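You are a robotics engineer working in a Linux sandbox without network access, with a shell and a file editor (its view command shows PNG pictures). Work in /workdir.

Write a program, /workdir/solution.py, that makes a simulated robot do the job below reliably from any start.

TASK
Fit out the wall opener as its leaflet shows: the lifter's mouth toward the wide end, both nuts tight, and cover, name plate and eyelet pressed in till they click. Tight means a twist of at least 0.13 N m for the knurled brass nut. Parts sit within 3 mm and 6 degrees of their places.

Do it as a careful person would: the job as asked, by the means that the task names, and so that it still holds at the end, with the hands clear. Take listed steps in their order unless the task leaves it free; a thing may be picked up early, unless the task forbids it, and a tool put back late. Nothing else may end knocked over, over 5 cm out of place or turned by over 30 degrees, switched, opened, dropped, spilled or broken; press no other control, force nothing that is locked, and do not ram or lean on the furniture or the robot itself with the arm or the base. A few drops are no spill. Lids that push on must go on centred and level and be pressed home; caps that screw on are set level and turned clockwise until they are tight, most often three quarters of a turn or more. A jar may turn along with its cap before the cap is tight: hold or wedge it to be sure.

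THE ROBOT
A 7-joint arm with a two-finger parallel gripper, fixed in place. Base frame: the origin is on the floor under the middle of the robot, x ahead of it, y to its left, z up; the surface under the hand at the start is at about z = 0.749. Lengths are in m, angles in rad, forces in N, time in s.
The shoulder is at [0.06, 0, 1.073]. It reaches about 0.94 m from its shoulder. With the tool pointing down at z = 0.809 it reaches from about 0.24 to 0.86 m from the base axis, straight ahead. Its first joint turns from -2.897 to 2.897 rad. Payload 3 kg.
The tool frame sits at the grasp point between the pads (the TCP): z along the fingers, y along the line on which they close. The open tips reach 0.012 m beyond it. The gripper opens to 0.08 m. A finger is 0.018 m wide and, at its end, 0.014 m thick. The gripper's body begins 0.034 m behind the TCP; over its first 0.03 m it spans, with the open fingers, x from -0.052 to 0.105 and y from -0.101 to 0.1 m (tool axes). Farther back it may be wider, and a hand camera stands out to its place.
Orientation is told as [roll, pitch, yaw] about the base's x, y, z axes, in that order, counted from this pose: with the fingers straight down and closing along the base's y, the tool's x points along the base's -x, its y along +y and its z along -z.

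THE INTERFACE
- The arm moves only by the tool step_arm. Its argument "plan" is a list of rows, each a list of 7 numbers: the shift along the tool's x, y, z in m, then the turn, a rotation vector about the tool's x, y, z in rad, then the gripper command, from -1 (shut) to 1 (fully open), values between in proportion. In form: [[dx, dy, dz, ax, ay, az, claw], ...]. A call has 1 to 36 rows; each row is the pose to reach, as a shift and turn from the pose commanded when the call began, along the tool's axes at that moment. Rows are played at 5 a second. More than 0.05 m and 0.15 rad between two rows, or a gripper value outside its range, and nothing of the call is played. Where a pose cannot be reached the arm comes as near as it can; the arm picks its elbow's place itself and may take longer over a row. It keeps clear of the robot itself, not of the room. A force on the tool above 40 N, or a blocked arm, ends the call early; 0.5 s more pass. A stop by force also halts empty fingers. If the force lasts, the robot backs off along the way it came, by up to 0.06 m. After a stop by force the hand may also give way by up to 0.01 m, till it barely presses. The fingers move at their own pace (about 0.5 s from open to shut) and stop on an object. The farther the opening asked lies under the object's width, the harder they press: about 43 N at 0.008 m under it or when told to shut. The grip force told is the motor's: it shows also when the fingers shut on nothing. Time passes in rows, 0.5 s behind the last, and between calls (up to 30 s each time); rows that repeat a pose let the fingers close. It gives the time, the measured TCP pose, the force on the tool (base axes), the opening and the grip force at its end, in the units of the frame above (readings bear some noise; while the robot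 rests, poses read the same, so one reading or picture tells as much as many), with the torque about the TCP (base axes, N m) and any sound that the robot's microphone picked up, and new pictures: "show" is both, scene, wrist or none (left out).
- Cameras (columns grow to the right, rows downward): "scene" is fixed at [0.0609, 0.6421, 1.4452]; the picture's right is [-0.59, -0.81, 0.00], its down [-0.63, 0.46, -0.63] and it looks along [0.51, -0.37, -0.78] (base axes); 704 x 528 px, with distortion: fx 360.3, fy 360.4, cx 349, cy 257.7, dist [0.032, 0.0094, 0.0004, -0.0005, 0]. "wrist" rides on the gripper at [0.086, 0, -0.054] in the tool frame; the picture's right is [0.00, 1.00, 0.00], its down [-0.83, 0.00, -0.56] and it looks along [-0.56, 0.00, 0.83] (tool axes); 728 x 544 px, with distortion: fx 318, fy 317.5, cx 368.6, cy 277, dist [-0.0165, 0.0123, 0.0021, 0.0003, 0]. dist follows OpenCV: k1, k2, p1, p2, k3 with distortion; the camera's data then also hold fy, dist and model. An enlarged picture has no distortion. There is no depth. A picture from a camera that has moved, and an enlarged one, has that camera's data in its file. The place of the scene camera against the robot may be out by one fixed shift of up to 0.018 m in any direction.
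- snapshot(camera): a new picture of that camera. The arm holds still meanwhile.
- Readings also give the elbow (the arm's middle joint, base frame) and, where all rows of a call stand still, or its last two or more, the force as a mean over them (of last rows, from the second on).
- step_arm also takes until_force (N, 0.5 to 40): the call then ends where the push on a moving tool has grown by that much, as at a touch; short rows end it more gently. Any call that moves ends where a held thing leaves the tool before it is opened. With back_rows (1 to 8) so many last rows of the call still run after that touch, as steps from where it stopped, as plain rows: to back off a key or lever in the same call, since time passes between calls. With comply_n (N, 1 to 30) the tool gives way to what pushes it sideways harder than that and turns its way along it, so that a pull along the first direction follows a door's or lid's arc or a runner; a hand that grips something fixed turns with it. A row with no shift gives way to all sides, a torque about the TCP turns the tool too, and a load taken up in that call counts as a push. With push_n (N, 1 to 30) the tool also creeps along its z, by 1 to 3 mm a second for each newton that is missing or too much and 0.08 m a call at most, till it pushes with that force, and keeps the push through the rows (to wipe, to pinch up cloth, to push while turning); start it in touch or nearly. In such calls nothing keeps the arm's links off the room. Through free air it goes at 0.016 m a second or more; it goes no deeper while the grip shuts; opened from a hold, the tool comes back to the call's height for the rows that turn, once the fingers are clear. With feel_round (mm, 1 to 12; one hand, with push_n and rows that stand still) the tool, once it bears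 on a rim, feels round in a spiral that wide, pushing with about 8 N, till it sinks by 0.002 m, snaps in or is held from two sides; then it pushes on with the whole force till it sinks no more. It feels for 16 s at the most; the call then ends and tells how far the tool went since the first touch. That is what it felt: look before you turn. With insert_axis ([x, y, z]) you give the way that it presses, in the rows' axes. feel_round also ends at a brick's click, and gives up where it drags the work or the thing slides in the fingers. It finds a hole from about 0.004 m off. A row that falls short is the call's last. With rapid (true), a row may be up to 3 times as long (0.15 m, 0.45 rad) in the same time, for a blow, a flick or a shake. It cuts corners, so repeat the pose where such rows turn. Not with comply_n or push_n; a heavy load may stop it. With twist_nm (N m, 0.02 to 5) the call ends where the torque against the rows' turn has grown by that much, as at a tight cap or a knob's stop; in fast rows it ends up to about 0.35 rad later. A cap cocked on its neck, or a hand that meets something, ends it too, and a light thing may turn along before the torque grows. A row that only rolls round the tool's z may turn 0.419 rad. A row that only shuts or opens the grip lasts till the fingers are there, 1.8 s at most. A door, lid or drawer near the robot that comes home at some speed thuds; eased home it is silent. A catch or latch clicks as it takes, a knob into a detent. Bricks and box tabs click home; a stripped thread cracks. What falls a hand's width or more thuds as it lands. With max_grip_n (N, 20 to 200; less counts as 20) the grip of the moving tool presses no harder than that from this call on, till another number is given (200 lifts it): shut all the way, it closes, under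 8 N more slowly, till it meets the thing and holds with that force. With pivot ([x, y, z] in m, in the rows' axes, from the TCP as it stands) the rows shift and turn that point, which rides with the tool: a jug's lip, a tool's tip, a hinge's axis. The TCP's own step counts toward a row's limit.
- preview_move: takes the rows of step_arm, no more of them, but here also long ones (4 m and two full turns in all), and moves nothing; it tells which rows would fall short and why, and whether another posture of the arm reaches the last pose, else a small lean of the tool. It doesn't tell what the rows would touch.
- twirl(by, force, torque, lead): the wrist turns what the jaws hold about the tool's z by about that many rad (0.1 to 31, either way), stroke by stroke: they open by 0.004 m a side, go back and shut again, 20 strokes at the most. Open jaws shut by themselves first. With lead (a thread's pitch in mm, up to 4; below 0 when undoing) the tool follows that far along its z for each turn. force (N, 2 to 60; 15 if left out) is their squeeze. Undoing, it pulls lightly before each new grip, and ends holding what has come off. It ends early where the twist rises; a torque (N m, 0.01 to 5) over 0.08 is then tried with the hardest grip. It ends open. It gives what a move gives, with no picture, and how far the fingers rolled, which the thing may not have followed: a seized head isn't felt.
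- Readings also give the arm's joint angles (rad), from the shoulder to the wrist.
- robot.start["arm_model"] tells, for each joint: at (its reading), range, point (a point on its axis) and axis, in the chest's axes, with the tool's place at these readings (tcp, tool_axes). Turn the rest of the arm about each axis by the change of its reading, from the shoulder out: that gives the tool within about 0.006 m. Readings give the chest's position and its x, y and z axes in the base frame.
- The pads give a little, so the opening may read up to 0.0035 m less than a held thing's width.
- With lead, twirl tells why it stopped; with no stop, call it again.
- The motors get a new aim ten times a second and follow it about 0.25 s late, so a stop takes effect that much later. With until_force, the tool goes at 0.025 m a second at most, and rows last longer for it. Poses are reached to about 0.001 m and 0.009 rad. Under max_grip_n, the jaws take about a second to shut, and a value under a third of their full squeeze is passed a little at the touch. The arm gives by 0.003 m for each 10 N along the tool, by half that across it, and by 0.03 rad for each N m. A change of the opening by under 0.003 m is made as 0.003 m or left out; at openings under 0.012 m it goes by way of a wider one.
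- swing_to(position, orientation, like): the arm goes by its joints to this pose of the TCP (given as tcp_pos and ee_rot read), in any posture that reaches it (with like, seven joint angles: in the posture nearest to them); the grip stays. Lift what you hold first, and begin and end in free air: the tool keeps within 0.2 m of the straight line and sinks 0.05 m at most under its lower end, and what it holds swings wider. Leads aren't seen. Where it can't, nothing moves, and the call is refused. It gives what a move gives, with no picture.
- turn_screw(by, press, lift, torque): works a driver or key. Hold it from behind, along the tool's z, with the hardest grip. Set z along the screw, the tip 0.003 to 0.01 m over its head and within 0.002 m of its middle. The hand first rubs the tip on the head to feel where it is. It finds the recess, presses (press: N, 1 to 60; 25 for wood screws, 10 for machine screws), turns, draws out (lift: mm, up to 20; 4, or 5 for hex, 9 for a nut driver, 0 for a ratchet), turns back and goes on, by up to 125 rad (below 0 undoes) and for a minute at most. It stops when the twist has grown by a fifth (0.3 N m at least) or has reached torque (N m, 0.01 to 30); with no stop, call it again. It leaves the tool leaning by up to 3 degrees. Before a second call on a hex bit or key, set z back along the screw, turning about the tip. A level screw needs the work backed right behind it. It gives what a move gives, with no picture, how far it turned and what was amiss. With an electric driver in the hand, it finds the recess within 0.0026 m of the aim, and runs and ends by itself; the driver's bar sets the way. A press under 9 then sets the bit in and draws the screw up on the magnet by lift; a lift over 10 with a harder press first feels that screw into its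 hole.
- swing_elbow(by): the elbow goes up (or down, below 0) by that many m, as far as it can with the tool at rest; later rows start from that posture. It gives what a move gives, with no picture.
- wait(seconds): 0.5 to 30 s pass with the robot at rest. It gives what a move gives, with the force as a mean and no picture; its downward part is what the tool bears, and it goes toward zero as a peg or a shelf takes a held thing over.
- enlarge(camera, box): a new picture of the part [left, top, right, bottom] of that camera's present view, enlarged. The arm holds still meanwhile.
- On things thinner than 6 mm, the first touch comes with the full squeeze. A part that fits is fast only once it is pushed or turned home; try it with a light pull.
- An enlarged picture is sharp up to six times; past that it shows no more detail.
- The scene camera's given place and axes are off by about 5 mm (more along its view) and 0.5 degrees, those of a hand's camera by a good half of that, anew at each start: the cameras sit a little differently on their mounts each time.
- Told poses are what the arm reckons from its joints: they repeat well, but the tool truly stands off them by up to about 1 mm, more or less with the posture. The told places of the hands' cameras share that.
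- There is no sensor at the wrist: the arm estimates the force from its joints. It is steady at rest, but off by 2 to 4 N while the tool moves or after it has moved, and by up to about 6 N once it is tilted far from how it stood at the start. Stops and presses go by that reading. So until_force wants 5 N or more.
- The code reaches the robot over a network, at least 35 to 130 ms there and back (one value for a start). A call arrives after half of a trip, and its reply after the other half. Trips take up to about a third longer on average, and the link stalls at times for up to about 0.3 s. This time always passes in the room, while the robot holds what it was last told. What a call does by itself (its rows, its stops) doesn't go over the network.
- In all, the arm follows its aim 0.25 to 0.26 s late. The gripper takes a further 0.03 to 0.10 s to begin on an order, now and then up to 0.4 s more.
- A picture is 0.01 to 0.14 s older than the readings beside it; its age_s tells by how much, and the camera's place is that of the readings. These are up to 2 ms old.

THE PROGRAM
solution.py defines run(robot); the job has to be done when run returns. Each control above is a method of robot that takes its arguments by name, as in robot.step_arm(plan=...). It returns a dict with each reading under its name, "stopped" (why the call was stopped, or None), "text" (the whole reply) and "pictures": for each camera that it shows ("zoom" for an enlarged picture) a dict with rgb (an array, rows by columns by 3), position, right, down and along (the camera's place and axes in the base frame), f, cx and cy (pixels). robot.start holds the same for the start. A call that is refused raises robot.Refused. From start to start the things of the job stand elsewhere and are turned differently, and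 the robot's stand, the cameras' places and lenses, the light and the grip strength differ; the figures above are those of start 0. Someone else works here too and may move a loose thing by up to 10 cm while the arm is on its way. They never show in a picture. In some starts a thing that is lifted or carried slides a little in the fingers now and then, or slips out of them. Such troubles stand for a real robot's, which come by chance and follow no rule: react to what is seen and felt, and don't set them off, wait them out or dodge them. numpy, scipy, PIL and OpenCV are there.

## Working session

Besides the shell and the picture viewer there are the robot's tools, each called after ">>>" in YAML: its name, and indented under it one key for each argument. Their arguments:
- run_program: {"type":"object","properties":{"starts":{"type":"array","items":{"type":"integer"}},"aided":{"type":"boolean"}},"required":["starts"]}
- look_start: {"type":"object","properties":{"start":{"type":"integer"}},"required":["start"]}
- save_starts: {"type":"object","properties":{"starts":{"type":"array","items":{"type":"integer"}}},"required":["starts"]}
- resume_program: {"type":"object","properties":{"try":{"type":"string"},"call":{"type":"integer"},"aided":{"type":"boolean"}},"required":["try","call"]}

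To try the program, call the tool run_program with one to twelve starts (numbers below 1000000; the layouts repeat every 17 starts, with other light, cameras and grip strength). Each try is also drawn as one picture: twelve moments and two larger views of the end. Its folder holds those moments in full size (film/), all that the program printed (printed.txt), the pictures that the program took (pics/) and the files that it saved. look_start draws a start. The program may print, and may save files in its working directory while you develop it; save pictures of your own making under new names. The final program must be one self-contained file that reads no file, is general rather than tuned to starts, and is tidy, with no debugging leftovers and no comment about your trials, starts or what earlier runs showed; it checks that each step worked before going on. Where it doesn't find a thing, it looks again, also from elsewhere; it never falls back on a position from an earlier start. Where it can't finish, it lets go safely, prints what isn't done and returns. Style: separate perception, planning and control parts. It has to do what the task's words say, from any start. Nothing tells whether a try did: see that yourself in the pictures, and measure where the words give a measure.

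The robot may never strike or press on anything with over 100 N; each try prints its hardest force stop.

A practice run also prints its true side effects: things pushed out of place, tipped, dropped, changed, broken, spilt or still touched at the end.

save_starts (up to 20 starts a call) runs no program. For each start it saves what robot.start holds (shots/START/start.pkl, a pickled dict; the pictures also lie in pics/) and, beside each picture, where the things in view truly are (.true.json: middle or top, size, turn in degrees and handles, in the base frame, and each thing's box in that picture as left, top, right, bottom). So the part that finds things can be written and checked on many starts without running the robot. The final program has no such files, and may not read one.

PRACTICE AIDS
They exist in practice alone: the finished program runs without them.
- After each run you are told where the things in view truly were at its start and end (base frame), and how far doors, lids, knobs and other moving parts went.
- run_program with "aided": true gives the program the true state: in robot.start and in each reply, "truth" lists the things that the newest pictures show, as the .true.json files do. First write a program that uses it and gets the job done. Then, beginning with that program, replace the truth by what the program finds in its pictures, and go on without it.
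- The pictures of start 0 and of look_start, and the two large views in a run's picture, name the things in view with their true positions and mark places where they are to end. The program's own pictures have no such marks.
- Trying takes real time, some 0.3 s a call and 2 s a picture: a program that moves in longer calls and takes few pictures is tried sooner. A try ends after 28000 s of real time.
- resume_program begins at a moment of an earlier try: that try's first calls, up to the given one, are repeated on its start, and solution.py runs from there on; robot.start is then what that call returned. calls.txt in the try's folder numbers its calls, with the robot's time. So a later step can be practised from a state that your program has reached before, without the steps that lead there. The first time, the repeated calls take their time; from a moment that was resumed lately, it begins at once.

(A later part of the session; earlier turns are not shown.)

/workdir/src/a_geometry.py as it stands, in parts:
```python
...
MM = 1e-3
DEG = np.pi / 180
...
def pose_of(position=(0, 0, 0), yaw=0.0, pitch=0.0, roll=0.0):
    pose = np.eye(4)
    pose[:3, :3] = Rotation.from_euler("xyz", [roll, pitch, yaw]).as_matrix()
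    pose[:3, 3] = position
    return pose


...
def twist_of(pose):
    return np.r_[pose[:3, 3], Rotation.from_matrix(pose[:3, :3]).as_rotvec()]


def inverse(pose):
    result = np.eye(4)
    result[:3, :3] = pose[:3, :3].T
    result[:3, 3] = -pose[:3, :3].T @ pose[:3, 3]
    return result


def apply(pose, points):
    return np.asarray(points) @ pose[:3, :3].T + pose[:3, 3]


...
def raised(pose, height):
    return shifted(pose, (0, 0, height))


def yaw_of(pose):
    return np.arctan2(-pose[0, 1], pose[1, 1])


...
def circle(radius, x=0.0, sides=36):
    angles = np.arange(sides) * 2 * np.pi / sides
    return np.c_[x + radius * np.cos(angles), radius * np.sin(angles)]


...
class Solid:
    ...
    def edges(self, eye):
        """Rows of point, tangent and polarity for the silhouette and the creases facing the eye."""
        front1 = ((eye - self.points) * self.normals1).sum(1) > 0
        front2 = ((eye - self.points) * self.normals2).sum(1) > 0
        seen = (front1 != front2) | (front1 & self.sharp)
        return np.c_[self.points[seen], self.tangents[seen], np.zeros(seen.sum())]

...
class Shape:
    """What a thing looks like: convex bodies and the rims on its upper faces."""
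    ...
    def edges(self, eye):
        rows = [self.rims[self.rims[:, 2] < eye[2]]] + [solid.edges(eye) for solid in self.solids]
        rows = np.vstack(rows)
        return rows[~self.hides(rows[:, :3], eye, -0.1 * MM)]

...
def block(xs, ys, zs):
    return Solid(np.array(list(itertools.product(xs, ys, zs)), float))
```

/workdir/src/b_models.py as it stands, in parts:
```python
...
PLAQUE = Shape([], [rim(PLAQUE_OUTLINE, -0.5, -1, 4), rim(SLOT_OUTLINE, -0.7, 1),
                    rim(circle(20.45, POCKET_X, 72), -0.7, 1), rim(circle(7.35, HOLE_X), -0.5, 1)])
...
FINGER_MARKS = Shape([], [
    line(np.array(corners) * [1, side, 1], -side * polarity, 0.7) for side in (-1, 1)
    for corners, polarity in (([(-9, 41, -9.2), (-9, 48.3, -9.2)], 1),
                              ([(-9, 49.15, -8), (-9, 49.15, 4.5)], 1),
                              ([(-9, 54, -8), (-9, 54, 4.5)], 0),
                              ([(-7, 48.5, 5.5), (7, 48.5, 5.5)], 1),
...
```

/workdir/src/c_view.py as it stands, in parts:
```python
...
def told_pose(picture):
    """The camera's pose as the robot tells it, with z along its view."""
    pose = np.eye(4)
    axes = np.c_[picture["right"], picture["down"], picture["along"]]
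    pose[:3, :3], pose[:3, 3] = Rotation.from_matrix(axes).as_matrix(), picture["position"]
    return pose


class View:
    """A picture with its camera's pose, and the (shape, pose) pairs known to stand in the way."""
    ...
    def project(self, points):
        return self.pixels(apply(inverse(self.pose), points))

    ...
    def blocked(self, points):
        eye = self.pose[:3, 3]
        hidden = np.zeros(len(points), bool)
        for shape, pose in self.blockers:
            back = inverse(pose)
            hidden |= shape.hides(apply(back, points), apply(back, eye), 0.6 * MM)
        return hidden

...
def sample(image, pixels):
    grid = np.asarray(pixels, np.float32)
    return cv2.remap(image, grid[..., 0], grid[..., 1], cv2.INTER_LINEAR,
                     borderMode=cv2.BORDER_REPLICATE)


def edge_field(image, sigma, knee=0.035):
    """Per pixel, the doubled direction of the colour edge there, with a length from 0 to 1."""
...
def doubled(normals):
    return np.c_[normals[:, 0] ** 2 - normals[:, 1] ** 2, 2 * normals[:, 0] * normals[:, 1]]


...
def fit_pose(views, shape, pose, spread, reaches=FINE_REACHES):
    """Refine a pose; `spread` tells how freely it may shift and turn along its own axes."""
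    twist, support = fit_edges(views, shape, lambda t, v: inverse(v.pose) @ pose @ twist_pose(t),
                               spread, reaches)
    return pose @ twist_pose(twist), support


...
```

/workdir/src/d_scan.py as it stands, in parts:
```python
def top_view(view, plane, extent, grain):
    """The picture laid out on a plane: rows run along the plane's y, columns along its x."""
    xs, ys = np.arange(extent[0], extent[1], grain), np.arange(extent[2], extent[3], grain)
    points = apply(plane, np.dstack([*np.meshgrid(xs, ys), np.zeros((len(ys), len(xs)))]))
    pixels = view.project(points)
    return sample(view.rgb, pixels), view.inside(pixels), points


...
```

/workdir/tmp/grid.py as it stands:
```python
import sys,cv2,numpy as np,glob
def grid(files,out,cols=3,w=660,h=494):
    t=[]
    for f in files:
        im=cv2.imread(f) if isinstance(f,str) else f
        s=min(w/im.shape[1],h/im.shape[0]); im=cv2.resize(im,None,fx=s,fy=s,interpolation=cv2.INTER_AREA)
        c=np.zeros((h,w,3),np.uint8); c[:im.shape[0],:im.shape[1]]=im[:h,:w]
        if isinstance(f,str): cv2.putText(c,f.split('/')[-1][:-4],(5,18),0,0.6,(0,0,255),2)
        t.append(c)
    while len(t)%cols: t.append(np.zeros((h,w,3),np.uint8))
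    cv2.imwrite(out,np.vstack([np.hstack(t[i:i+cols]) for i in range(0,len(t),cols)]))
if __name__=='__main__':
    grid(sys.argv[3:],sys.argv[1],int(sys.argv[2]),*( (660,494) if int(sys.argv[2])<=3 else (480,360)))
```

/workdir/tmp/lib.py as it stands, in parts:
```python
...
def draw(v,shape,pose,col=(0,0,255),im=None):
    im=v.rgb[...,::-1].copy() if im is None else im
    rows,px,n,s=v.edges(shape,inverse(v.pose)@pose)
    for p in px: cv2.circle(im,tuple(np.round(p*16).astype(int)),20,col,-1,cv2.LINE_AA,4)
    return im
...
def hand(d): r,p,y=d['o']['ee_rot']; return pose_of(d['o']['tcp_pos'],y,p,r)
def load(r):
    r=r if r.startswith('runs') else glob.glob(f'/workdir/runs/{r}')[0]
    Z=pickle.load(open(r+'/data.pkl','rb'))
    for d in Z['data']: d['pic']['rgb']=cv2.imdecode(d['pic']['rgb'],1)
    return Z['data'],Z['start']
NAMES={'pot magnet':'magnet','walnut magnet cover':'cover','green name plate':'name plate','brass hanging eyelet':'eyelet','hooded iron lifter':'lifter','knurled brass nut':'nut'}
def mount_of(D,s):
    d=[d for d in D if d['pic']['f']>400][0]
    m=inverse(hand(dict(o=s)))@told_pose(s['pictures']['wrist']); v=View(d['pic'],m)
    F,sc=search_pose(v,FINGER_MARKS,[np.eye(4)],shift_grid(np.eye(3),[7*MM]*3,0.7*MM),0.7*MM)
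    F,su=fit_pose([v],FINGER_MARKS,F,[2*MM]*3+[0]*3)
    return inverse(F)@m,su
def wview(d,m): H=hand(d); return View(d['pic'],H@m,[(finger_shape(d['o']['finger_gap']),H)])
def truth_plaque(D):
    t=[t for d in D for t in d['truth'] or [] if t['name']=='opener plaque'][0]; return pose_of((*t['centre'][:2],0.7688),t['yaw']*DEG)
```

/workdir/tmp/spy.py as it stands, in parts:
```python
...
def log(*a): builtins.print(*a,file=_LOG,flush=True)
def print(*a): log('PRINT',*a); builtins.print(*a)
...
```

View /workdir/tmp/a.png

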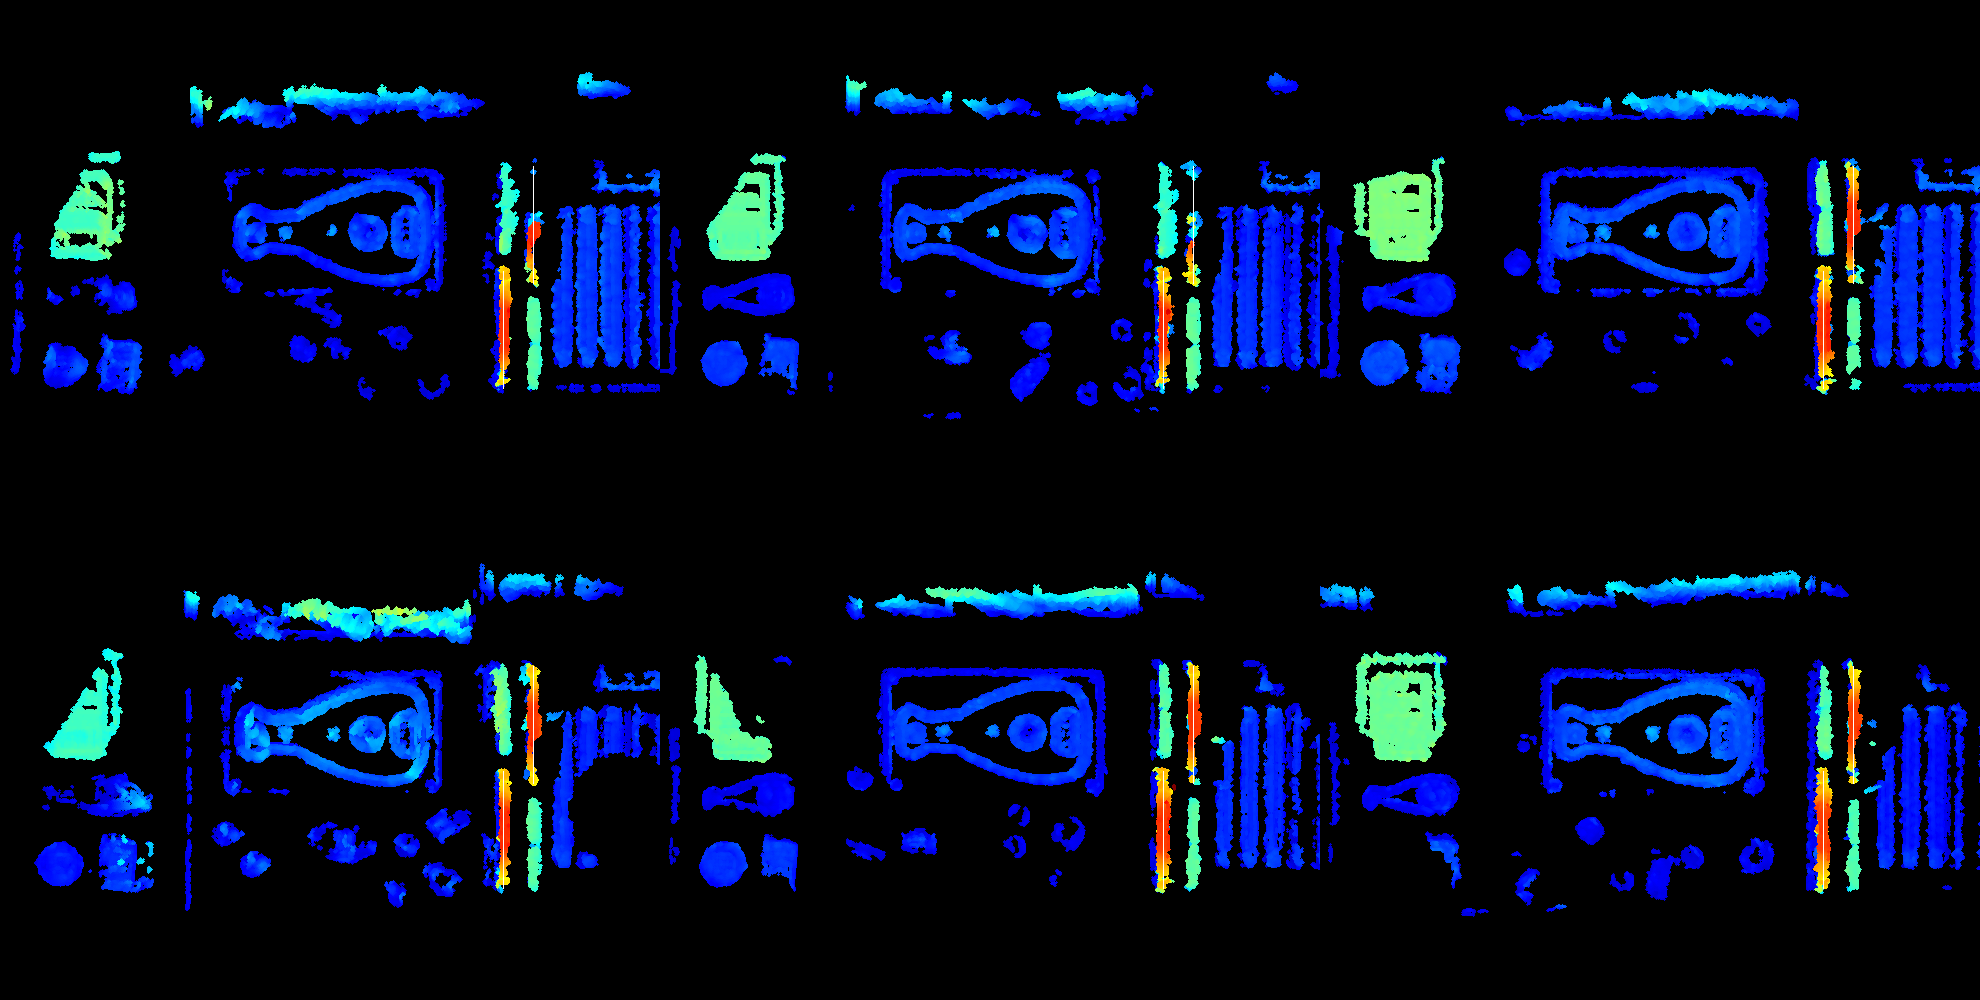

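```bash
cd /workdir; cat > tmp/t8.py <<'E'
from lib import *
rows=[]
for k in (17,18,20,21,25,29,32):
    D,s=load(f'014_start{k}'); m,su=mount_of(D,s); V=[wview(d,m) for d in D if d['pic']['f']<400]
    T={}
    for d in D:
        for t in d['truth']:
            if t['name'] in NAMES: T[(NAMES[t['name']],*t['centre'][:2])]=t
    row=[]
    for key in sorted(T)[:6]:
        t=T[key]
        for v in (V[0],V[3],V[6]):
            im,seen,_=top_view(v,pose_of((*t['centre'][:2],t['foot_top_z'][1])),(-0.03,0.03,-0.03,0.03),0.6*MM)
            row.append((im*seen[...,None])[:100,:100][::-1,:,::-1])
    rows.append(np.hstack(row))
    if k==25:
        d=[d for d in D if d['pic']['f']>400][0]; v=View(d['pic'],m); cv2.imwrite('tmp/b.png',draw(v,FINGER_MARKS,np.eye(4)))
im=np.vstack(rows); b=cv2.imread('tmp/b.png'); pad=np.zeros((b.shape[0],im.shape[1],3),np.uint8); pad[:,:b.shape[1]]=b
cv2.imwrite('tmp/a.png',np.vstack([im,pad[100:400]]))
E
python3 tmp/t8.py
```

```text
(no output)
```

View /workdir/tmp/a.png

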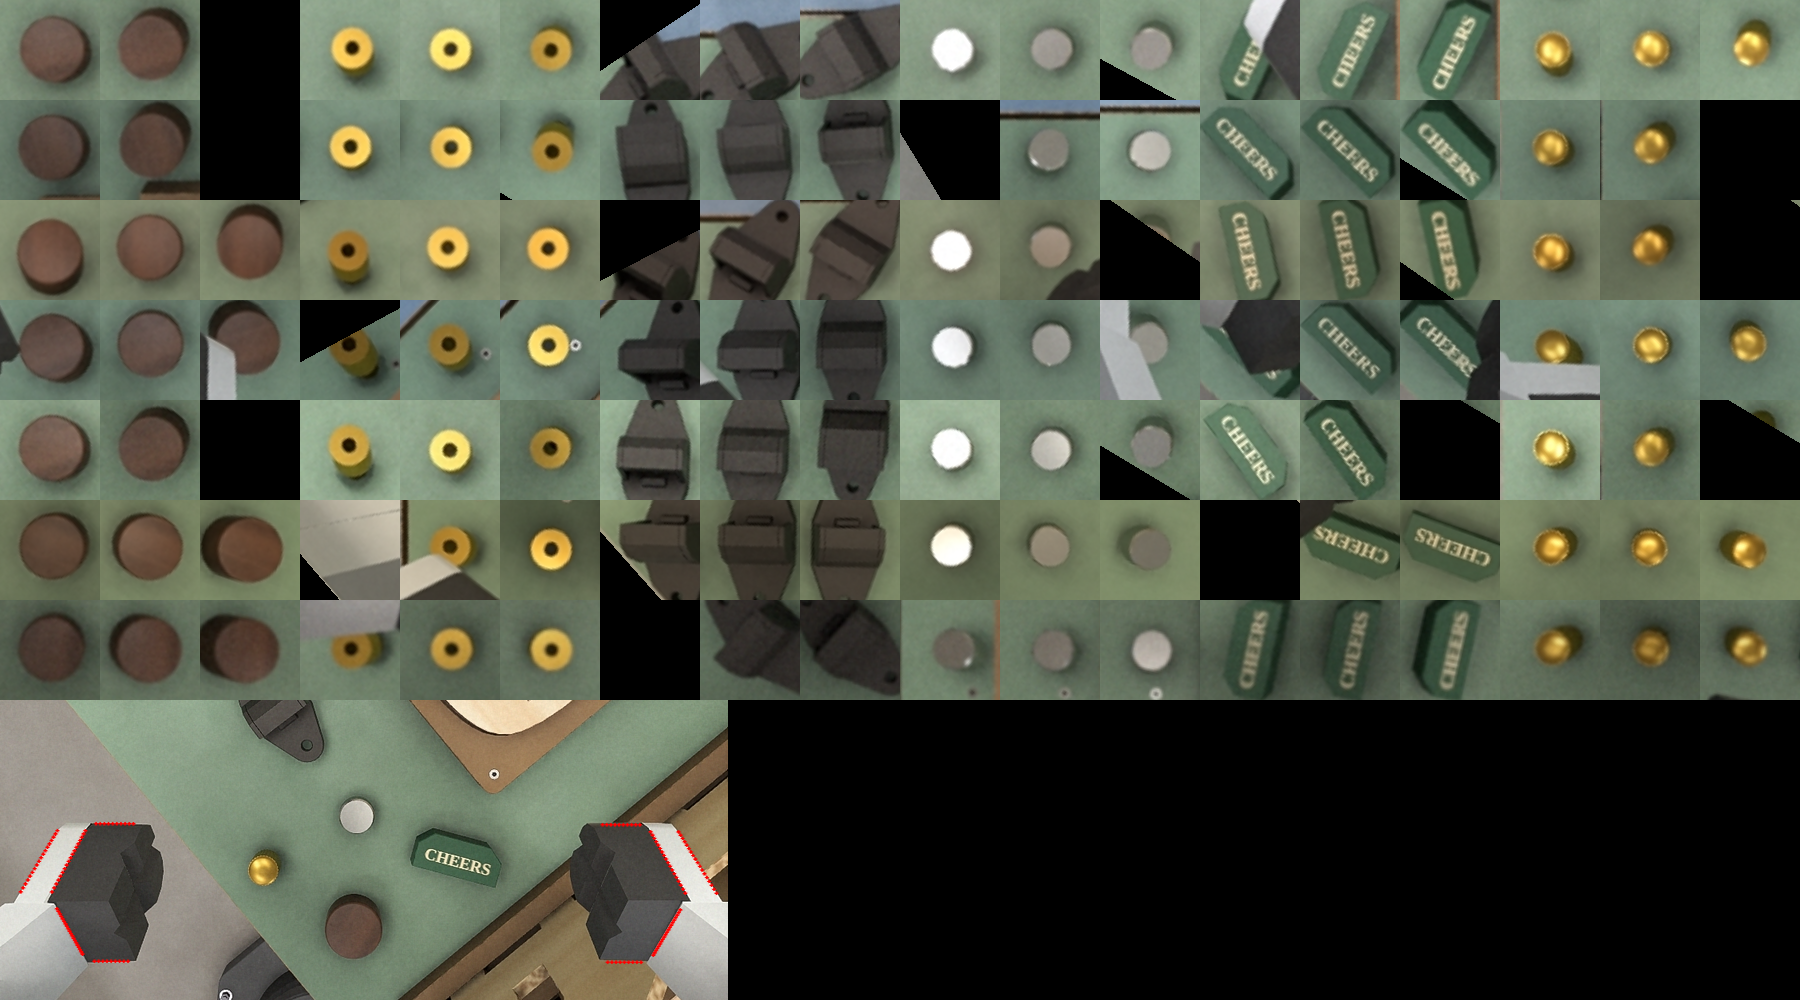

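```bash
cd /workdir; cat > tmp/t8.py <<'E'
from lib import *
import collections
S=collections.defaultdict(list)
for k in (17,18,20,21,25,29,32):
    D,s=load(f'014_start{k}'); m,su=mount_of(D,s); V=[wview(d,m) for d in D if d['pic']['f']<400]; P=truth_plaque(D)
    T={}
    for d in D:
        for t in d['truth']:
            if t['name'] in NAMES: T[(NAMES[t['name']],*t['centre'][:2])]=t
    for v in (V[0],V[3],V[6]):
        im,seen,_=top_view(v,raised(P,-0.029),(-0.2,0.2,-0.22,-0.1),3*MM); bench=np.median(im[seen],0)
        def add(n,pose,ext):
            im,seen,pts=top_view(v,pose,ext,1*MM)
            if not seen.all() or v.blocked(pts[::4,::4].reshape(-1,3)).any(): return
            d=np.log(im.reshape(-1,3)+8.)-np.log(bench+8.); S[n].append(np.c_[d[:,1],d[:,0]-d[:,1],d[:,2]-d[:,1]])
        for key,t in T.items():
            O=pose_of((*t['centre'][:2],t['foot_top_z'][1]),t['yaw']*DEG)
            add(key[0],O,{'name plate':(-.011,-.007,-.02,.02),'cover':(-.012,.012,-.012,.012),'lifter':(-.01,.01,-.015,.015),'eyelet':(.006,.009,-.004,.004)}.get(key[0],(-.006,.006,-.006,.006)))
        add('jig',raised(P,-0.012),(-.12,-.05,.05,.08)); add('plaque',P,(0.01,0.025,-.04,.04)); add('blue',raised(P,-0.029),(-.29,-.25,-.1,.1)); add('floor',raised(P,-0.029),(-.1,.1,-.36,-.33)); add('table',raised(P,-0.029),(-.2,.2,.1,.14))
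for n,L in S.items():
    A=np.vstack(L); M=np.array([np.median(x,0) for x in L]); print('%-11s'%n,len(L),'lum',np.percentile(M[:,0],[0,50,100]).round(2),'R-G',np.percentile(M[:,1],[0,50,100]).round(2),'B-G',np.percentile(M[:,2],[0,50,100]).round(2),'pix5-95',np.percentile(A,[5,95],axis=0).T.round(2).tolist())
E
python3 tmp/t8.py
```

```text
magnet      18 lum [-0.17  0.13  0.73] R-G [0.07 0.16 0.18] B-G [0.07 0.13 0.24] pix5-95 [[-0.16, 0.72], [0.07, 0.18], [0.07, 0.21]]
cover       16 lum [-0.69 -0.55 -0.37] R-G [0.33 0.37 0.43] B-G [-0.03  0.02  0.05] pix5-95 [[-0.71, -0.35], [0.32, 0.43], [-0.04, 0.06]]
eyelet      18 lum [-0.37  0.28  0.58] R-G [0.2  0.34 0.4 ] B-G [-0.68 -0.62 -0.47] pix5-95 [[-0.35, 0.57], [0.21, 0.4], [-0.69, -0.47]]
nut         37 lum [-0.33  0.11  0.43] R-G [0.23 0.35 0.42] B-G [-0.74 -0.64 -0.41] pix5-95 [[-0.34, 0.52], [0.17, 0.41], [-0.79, -0.32]]
plaque      14 lum [0.26 0.37 0.48] R-G [0.21 0.26 0.28] B-G [-0.01  0.    0.01] pix5-95 [[0.24, 0.47], [0.22, 0.29], [-0.02, 0.02]]
floor       6 lum [-0.6  -0.06 -0.01] R-G [0.15 0.18 0.18] B-G [0.11 0.11 0.14] pix5-95 [[-0.83, 0.01], [0.15, 0.19], [0.1, 0.16]]
lifter      16 lum [-0.95 -0.81 -0.66] R-G [0.18 0.19 0.2 ] B-G [0.09 0.11 0.13] pix5-95 [[-1.05, -0.57], [0.16, 0.22], [0.07, 0.14]]
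name plate  16 lum [-0.47 -0.36 -0.24] R-G [-0.24 -0.17 -0.1 ] B-G [-0.09 -0.05 -0.02] pix5-95 [[-0.44, -0.24], [-0.23, -0.1], [-0.09, -0.02]]
jig         17 lum [-0.34 -0.13  0.03] R-G [0.35 0.37 0.38] B-G [-0.15 -0.14 -0.12] pix5-95 [[-0.35, 0.02], [0.35, 0.39], [-0.16, -0.11]]
table       8 lum [-0.04  0.06  0.15] R-G [-0.02 -0.01 -0.  ] B-G [-0.02 -0.01 -0.  ] pix5-95 [[-0.11, 0.17], [-0.03, 0.02], [-0.03, 0.01]]
blue        8 lum [0.   0.06 0.11] R-G [-0.01 -0.    0.01] B-G [0.28 0.29 0.3 ] pix5-95 [[-0.05, 0.13], [-0.02, 0.02], [0.27, 0.31]]
```

```bash
cd /workdir; cat > tmp/t9.py <<'E'
from lib import *
# jig dimensions
for k in (17,18,20,29,32):
    D,s=load(f'014_start{k}'); m,su=mount_of(D,s); V=[wview(d,m) for d in D if d['pic']['f']<400]; P=truth_plaque(D)
    P,su=fit_pose(V,PLAQUE,P,[3*MM]*3+[0.005,0.005,0.03],np.array([6,4,2.5,1.5,1.2])*MM)
    best=[]
    for z in np.arange(-18,-6,2.):
      for hx in (153,155,157,159):
        for hy in (86,88,90,92):
            sh=Shape([block((-hx,hx),(-hy,hy),(-28.8,z))]); sc=0
            for v in V[::3]:
                if not hasattr(v,'F'): v.F=edge_field(v.rgb,0.8,0.08)
                rows,px,n,_=v.edges(sh,inverse(v.pose)@P); sc+=(sample(v.F,px[None])[0]*doubled(n)).sum(1).mean()
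            best.append((round(sc/3,2),z,hx,hy))
    print(k,P[:3,3].round(4),round(su,2),(twist_of(pose_of(yaw=-yaw_of(P))@P)[3:]*1e3).round(1),[tuple(map(float,b)) for b in sorted(best)[-3:]])
E
python3 tmp/t9.py
```

```text
17 [0.5299 0.4601 0.7689] 0.73 [ -4.9 -10.8   0. ] [(0.29, -12.0, 159.0, 90.0), (0.29, -8.0, 159.0, 90.0), (0.3, -10.0, 159.0, 90.0)]
18 [0.5297 0.4111 0.7696] 0.75 [11.1 -1.4 -0. ] [(0.27, -8.0, 159.0, 90.0), (0.28, -12.0, 159.0, 90.0), (0.28, -10.0, 159.0, 90.0)]
20 [0.6292 0.4608 0.7687] 0.89 [3.9 3.4 0. ] [(0.25, -14.0, 159.0, 90.0), (0.26, -12.0, 159.0, 90.0), (0.26, -10.0, 159.0, 90.0)]
29 [0.4402 0.6309 0.769 ] 0.83 [ 4.8 -3.9 -0. ] [(0.26, -14.0, 159.0, 90.0), (0.27, -10.0, 159.0, 90.0), (0.28, -12.0, 159.0, 90.0)]
32 [0.3906 0.6798 0.7691] 0.93 [ 1.6 -0.8 -0. ] [(0.21, -14.0, 159.0, 90.0), (0.23, -12.0, 159.0, 90.0), (0.23, -10.0, 159.0, 90.0)]
```

```bash
cd /workdir; cat > tmp/t9.py <<'E'
from lib import *
out=[]
for r in ('005_start1','006_start1'):
  for d in pickle.load(open(f'runs/{r}/data.pkl','rb')):
    if d['tag']=='hand':
        v=View(d['pic'],told_pose(d['pic'])); H=hand(d); im=v.rgb[...,::-1].copy()
        for b,c in ((((-32,32),(-102,102),(34,100)),(0,0,255)),(((32,52),(-20,20),(36,100)),(0,255,0)),(((-107,-60),(-25,25),(36,90)),(255,0,255))):
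            P=v.project(apply(H,block(*b).points))
            for p in P: cv2.circle(im,tuple(np.round(p).astype(int)),0,c,-1)
        out.append(im)
print(len(out)); grid(out[:6],'tmp/a.png',3,600,450)
E
python3 tmp/t9.py
```

```text
4
```

View /workdir/tmp/a.png

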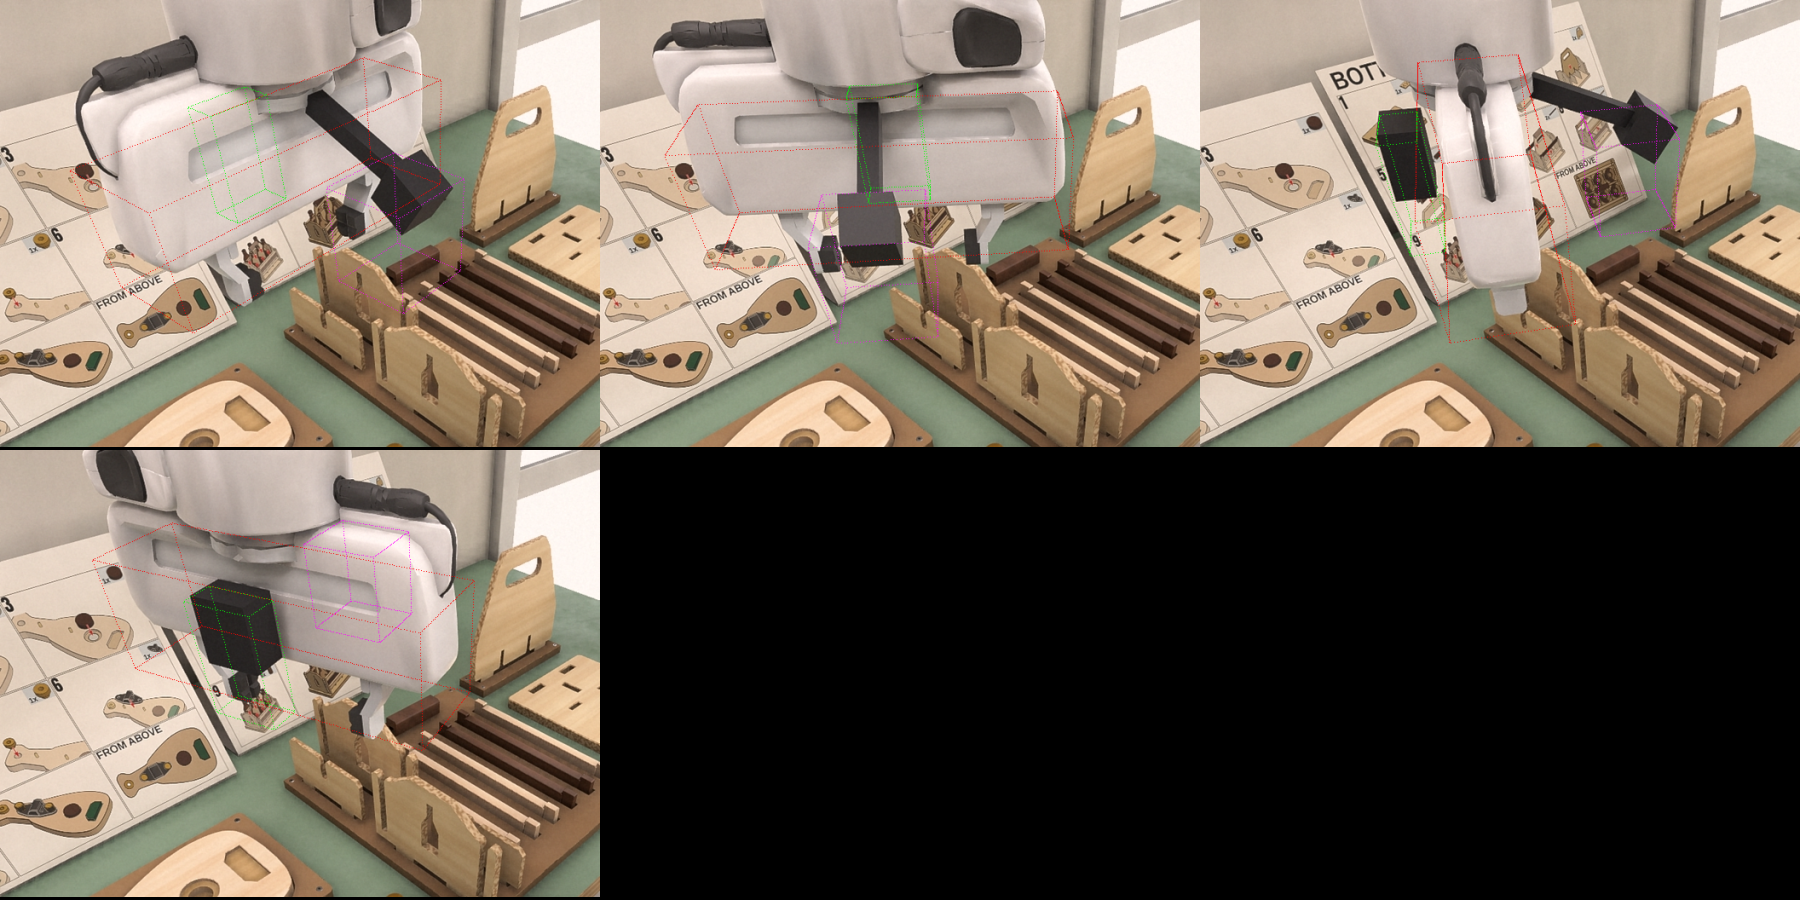

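```bash
cd /workdir; ls; ls src tmp runs; wc -l src/*.py; cat src/a_geometry.py src/b_models.py
```

```text
pics
runs
shots
solution.py
src
start0
tmp
runs:
002_start1
003_start0
004_start0
005_start1
006_start1
007_start0
007_start8
008_start0
009_start0
010_start0
011_start0
012_start0
013_start0
014_start17
014_start18
014_start20
014_start21
014_start25
014_start29
014_start32

src:
a_geometry.py
b_models.py
c_view.py
d_scan.py
e_stereo.py
m_kinematics.py
p_arm.py

tmp:
a.png
b.png
ba.py
ba1.pkl
base.py
dev.py
dims.py
dims2.py
dims3.py
geo.py
grid.py
lib.py
m0.png
m1.png
m2.png
mont.py
outl.py
run1.py
run_survey.py
spy.py
survey.py
t1.py
t2.py
t3.py
t4.py
t5.py
t6.py
t7.py
t8.py
t9.py
  173 src/a_geometry.py
   76 src/b_models.py
  174 src/c_view.py
   31 src/d_scan.py
   39 src/e_stereo.py
   92 src/m_kinematics.py
   61 src/p_arm.py
  646 total
import itertools
from dataclasses import dataclass

import cv2
import numpy as np
from scipy.spatial import ConvexHull, cKDTree
from scipy.spatial.transform import Rotation

MM = 1e-3
DEG = np.pi / 180


# ======================================================================================
# Geometry: poses are 4 x 4 matrices
# ======================================================================================

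def pose_of(position=(0, 0, 0), yaw=0.0, pitch=0.0, roll=0.0):
    pose = np.eye(4)
    pose[:3, :3] = Rotation.from_euler("xyz", [roll, pitch, yaw]).as_matrix()
    pose[:3, 3] = position
    return pose


def twist_pose(twist):
    """The pose given by a shift and a rotation vector."""
    pose = np.eye(4)
    pose[:3, :3] = Rotation.from_rotvec(twist[3:6]).as_matrix()
    pose[:3, 3] = twist[:3]
    return pose


def twist_of(pose):
    return np.r_[pose[:3, 3], Rotation.from_matrix(pose[:3, :3]).as_rotvec()]


def inverse(pose):
    result = np.eye(4)
    result[:3, :3] = pose[:3, :3].T
    result[:3, 3] = -pose[:3, :3].T @ pose[:3, 3]
    return result


def apply(pose, points):
    return np.asarray(points) @ pose[:3, :3].T + pose[:3, 3]


def shifted(pose, shift):
    result = pose.copy()
    result[:3, 3] += shift
    return result


def raised(pose, height):
    return shifted(pose, (0, 0, height))


def yaw_of(pose):
    return np.arctan2(-pose[0, 1], pose[1, 1])


def tilt_of(pose):
    return np.arccos(np.clip(pose[2, 2], -1, 1))


def wrap(angle):
    return (angle + np.pi) % (2 * np.pi) - np.pi


def unit(vectors):
    return vectors / (np.linalg.norm(vectors, axis=-1, keepdims=True) + 1e-12)


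def flat_distance(a, b):
    return np.linalg.norm(a[:2, 3] - b[:2, 3])


def circle(radius, x=0.0, sides=36):
    angles = np.arange(sides) * 2 * np.pi / sides
    return np.c_[x + radius * np.cos(angles), radius * np.sin(angles)]


def at_height(outline, z):
    return np.c_[outline, np.full(len(outline), z)]


def mirrored(half):
    """The anticlockwise outline whose half at y > 0 is given, from +x to -x."""
    half = np.array(half, float)
    return np.vstack([half, half[::-1] * [1, -1]])


def along_segment(a, b, spacing):
    count = max(1, round(np.linalg.norm(b - a) / spacing))
    return a + ((np.arange(count) + 0.5) / count)[:, None] * (b - a)


class Solid:
    """A convex body, from its corners in mm: face planes and points along its edges."""

    def __init__(self, *corners, crease=30 * DEG, spacing=1.5 * MM):
        hull = ConvexHull(np.vstack(corners) * MM)
        self.corners = hull.points[hull.vertices]
        self.planes = np.unique(hull.equations.round(7), axis=0)
        rows = []
        for face, (simplex, neighbours) in enumerate(zip(hull.simplices, hull.neighbors)):
            for k, other in enumerate(neighbours):
                n1, n2 = hull.equations[face, :3], hull.equations[other, :3]
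                if other > face and n1 @ n2 < 0.9999:
                    a, b = hull.points[np.delete(simplex, k)]
                    rows += [np.r_[p, unit(b - a), n1, n2] for p in along_segment(a, b, spacing)]
        self.points, self.tangents, self.normals1, self.normals2 = np.hsplit(np.array(rows), 4)
        self.sharp = (self.normals1 * self.normals2).sum(1) < np.cos(crease)

    def edges(self, eye):
        """Rows of point, tangent and polarity for the silhouette and the creases facing the eye."""
        front1 = ((eye - self.points) * self.normals1).sum(1) > 0
        front2 = ((eye - self.points) * self.normals2).sum(1) > 0
        seen = (front1 != front2) | (front1 & self.sharp)
        return np.c_[self.points[seen], self.tangents[seen], np.zeros(seen.sum())]

    def hides(self, points, eye, margin):
        """Which of the points lie behind or in this body, grown by the margin."""
        outside = points @ self.planes[:, :3].T + self.planes[:, 3] - margin
        rate = (eye - points) @ self.planes[:, :3].T
        crossing = -outside / np.where(np.abs(rate) < 1e-12, 1e-12, rate)
        enter = np.where(rate < 0, crossing, 0).max(1)
        leave = np.where(rate >= 0, crossing, 1).min(1)
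        return np.maximum(enter, 0) < leave


def line(corners, polarity, spacing=1.5):
    """Edge rows of a line through corners in mm; polarity 1 means darker on its left."""
    corners = np.array(corners, float)
    return np.array([np.r_[point * MM, unit(b - a), polarity] for a, b in zip(corners, corners[1:])
                     for point in along_segment(a, b, spacing)])


def rim(outline, z, polarity, spacing=1.5):
    """Edge rows of a level, anticlockwise outline; polarity 1 means darker inside."""
    return line(at_height(np.vstack([outline, outline[:1]]), z), polarity, spacing)


class Shape:
    """What a thing looks like: convex bodies and the rims on its upper faces."""

    def __init__(self, solids, rims=()):
        self.solids = solids
        self.rims = np.vstack([np.empty((0, 7)), *rims])

    def edges(self, eye):
        rows = [self.rims[self.rims[:, 2] < eye[2]]] + [solid.edges(eye) for solid in self.solids]
        rows = np.vstack(rows)
        return rows[~self.hides(rows[:, :3], eye, -0.1 * MM)]

    def hides(self, points, eye, margin):
        hidden = np.zeros(len(points), bool)
        for solid in self.solids:
            hidden |= solid.hides(points, eye, margin)
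        return hidden


def turned(*profile, x=0.0, **options):
    """A round body from (radius, height) pairs in mm."""
    return Solid(*[at_height(circle(radius, x), z) for radius, z in profile], **options)


def prism(outline, bottom, top, **options):
    return Solid(at_height(outline, bottom), at_height(outline, top), **options)


def block(xs, ys, zs):
    return Solid(np.array(list(itertools.product(xs, ys, zs)), float))


# ======================================================================================
# Models of the kit and the hand (mm). A part's origin is the middle of its underside.
# The plaque's origin lies in its top face, with x toward the wide end.
# ======================================================================================

def inset(outline, width):
    edges = unit(np.roll(outline, -1, 0) - outline)
    after = np.c_[-edges[:, 1], edges[:, 0]]
    before = np.roll(after, 1, 0)
    return outline + width * (after + before) / (1 + (after * before).sum(1))[:, None]


def across_y(profile, half_width):
    """Corners of an (x, z) profile drawn out to both sides along y."""
    profile = np.array(profile, float)
    return np.vstack([np.insert(profile, 1, y, axis=1) for y in (-half_width, half_width)])


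PLAQUE_OUTLINE = mirrored([
    (140.3, 0.5), (140, 13), (139, 27), (137.4, 36), (134.8, 46), (131.6, 53.2), (126.8, 58.9),
    (120.4, 63.7), (114, 66.6), (105, 69.3), (98, 70.7), (84, 72.2), (75, 72.3), (65, 71.6),
    (53.6, 70), (36.8, 66.4), (21.4, 61.8), (8.8, 57.4), (-17.8, 46.6), (-36.4, 38), (-42, 34.6),
    (-47.8, 29.2), (-55.4, 27.4), (-70, 26), (-84, 24.5), (-93, 23.8), (-101.2, 24.1),
    (-108.6, 28.2), (-115.2, 32.8), (-120.8, 35), (-129.4, 34.8), (-136, 29.4), (-138.8, 23.1),
    (-140, 14), (-140.3, 0.5)]) - [0.3, 0]
POCKET_X, SLOT_X, HOLE_X, STUD_XS, STUD_TOP = 52, 108, -117.1, (0, -72), 14
SLOT_OUTLINE = mirrored([(13.4, 30.4), (-3.8, 30.4), (-13.4, 20.8)]) + [SLOT_X, 0]
PLAQUE = Shape([], [rim(PLAQUE_OUTLINE, -0.5, -1, 4), rim(SLOT_OUTLINE, -0.7, 1),
                    rim(circle(20.45, POCKET_X, 72), -0.7, 1), rim(circle(7.35, HOLE_X), -0.5, 1)])

PLATE_OUTLINE = mirrored([(13, 30), (-3.7, 30), (-13, 20.7)])
LIFTER_CORNERS = np.vstack([circle(12.1, 36, 24), circle(12.1, -36, 24),
                            mirrored([(13.5, 21.2), (-13.5, 21.2)])])
LIFTER_OUTLINE = LIFTER_CORNERS[ConvexHull(LIFTER_CORNERS).vertices]
HOOD = [(13, 3), (13, 23.4), (1.9, 23.4), (-7.4, 19), (-12.9, 11.1), (-12.9, 3)]
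HOOD_SIDE = [(12.3, 3), (12.3, 22.7), (1.9, 22.7), (-6.9, 18.5), (-12.2, 11.1), (-12.2, 3)]
SILHOUETTE_ONLY = np.pi

SHAPES = {
    "magnet": Shape([turned((11.4, 0), (12.5, 1.1), (12.5, 8.9), (11.4, 10))]),
    "cover": Shape([turned((19, 0), (19.9, 1), (19.9, 14), (19.3, 15.4), (18, 16),
                           crease=SILHOUETTE_ONLY)]),
    "name plate": Shape([Solid(at_height(inset(PLATE_OUTLINE, 0.7), 0), at_height(PLATE_OUTLINE, 0.7),
                               at_height(PLATE_OUTLINE, 13.3), at_height(inset(PLATE_OUTLINE, 0.7), 14))]),
    "eyelet": Shape([turned((7, 0), (7, 8)), turned((12, 8), (12, 16))], [rim(circle(4.4, 0, 24), 16, 1)]),
    "lifter": Shape([prism(LIFTER_OUTLINE, 0, 4.8, crease=SILHOUETTE_ONLY),
                     Solid(across_y(HOOD, 19.3), across_y(HOOD_SIDE, 20), crease=SILHOUETTE_ONLY)],
                    [rim(circle(3.6, x, 16), 4.8, 0) for x in (-36, 36)]),
    "nut": Shape([turned((9.5, 0), (10.3, 3), (10.3, 15.2), (7, 16.3), (3, 17))]),
}


FULL_OPENING = 80 * MM


def finger_shape(gap):
    """The fingers at an opening, in the hand's frame."""
    solids = []
    for side in (-1, 1):
        inner = side * gap / MM / 2
        solids.append(block((-10, 10), (inner - side, inner + side * 15), (-12.5, 9)))
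        solids.append(Solid(np.array([(x, inner + side * y, z) for x in (-12, 12)
                                      for y, z in ((7, 6), (15, 6), (7, 45), (30, 34), (30, 45))], float)))
    return Shape(solids)



# The edges of the fully open fingers that the hand camera sees, in the hand's frame.
FINGER_MARKS = Shape([], [
    line(np.array(corners) * [1, side, 1], -side * polarity, 0.7) for side in (-1, 1)
    for corners, polarity in (([(-9, 41, -9.2), (-9, 48.3, -9.2)], 1),
                              ([(-9, 49.15, -8), (-9, 49.15, 4.5)], 1),
                              ([(-9, 54, -8), (-9, 54, 4.5)], 0),
                              ([(-7, 48.5, 5.5), (7, 48.5, 5.5)], 1),
                              ([(9, 47.5, 5.5), (9, 41, 5.5)], 1))])
```

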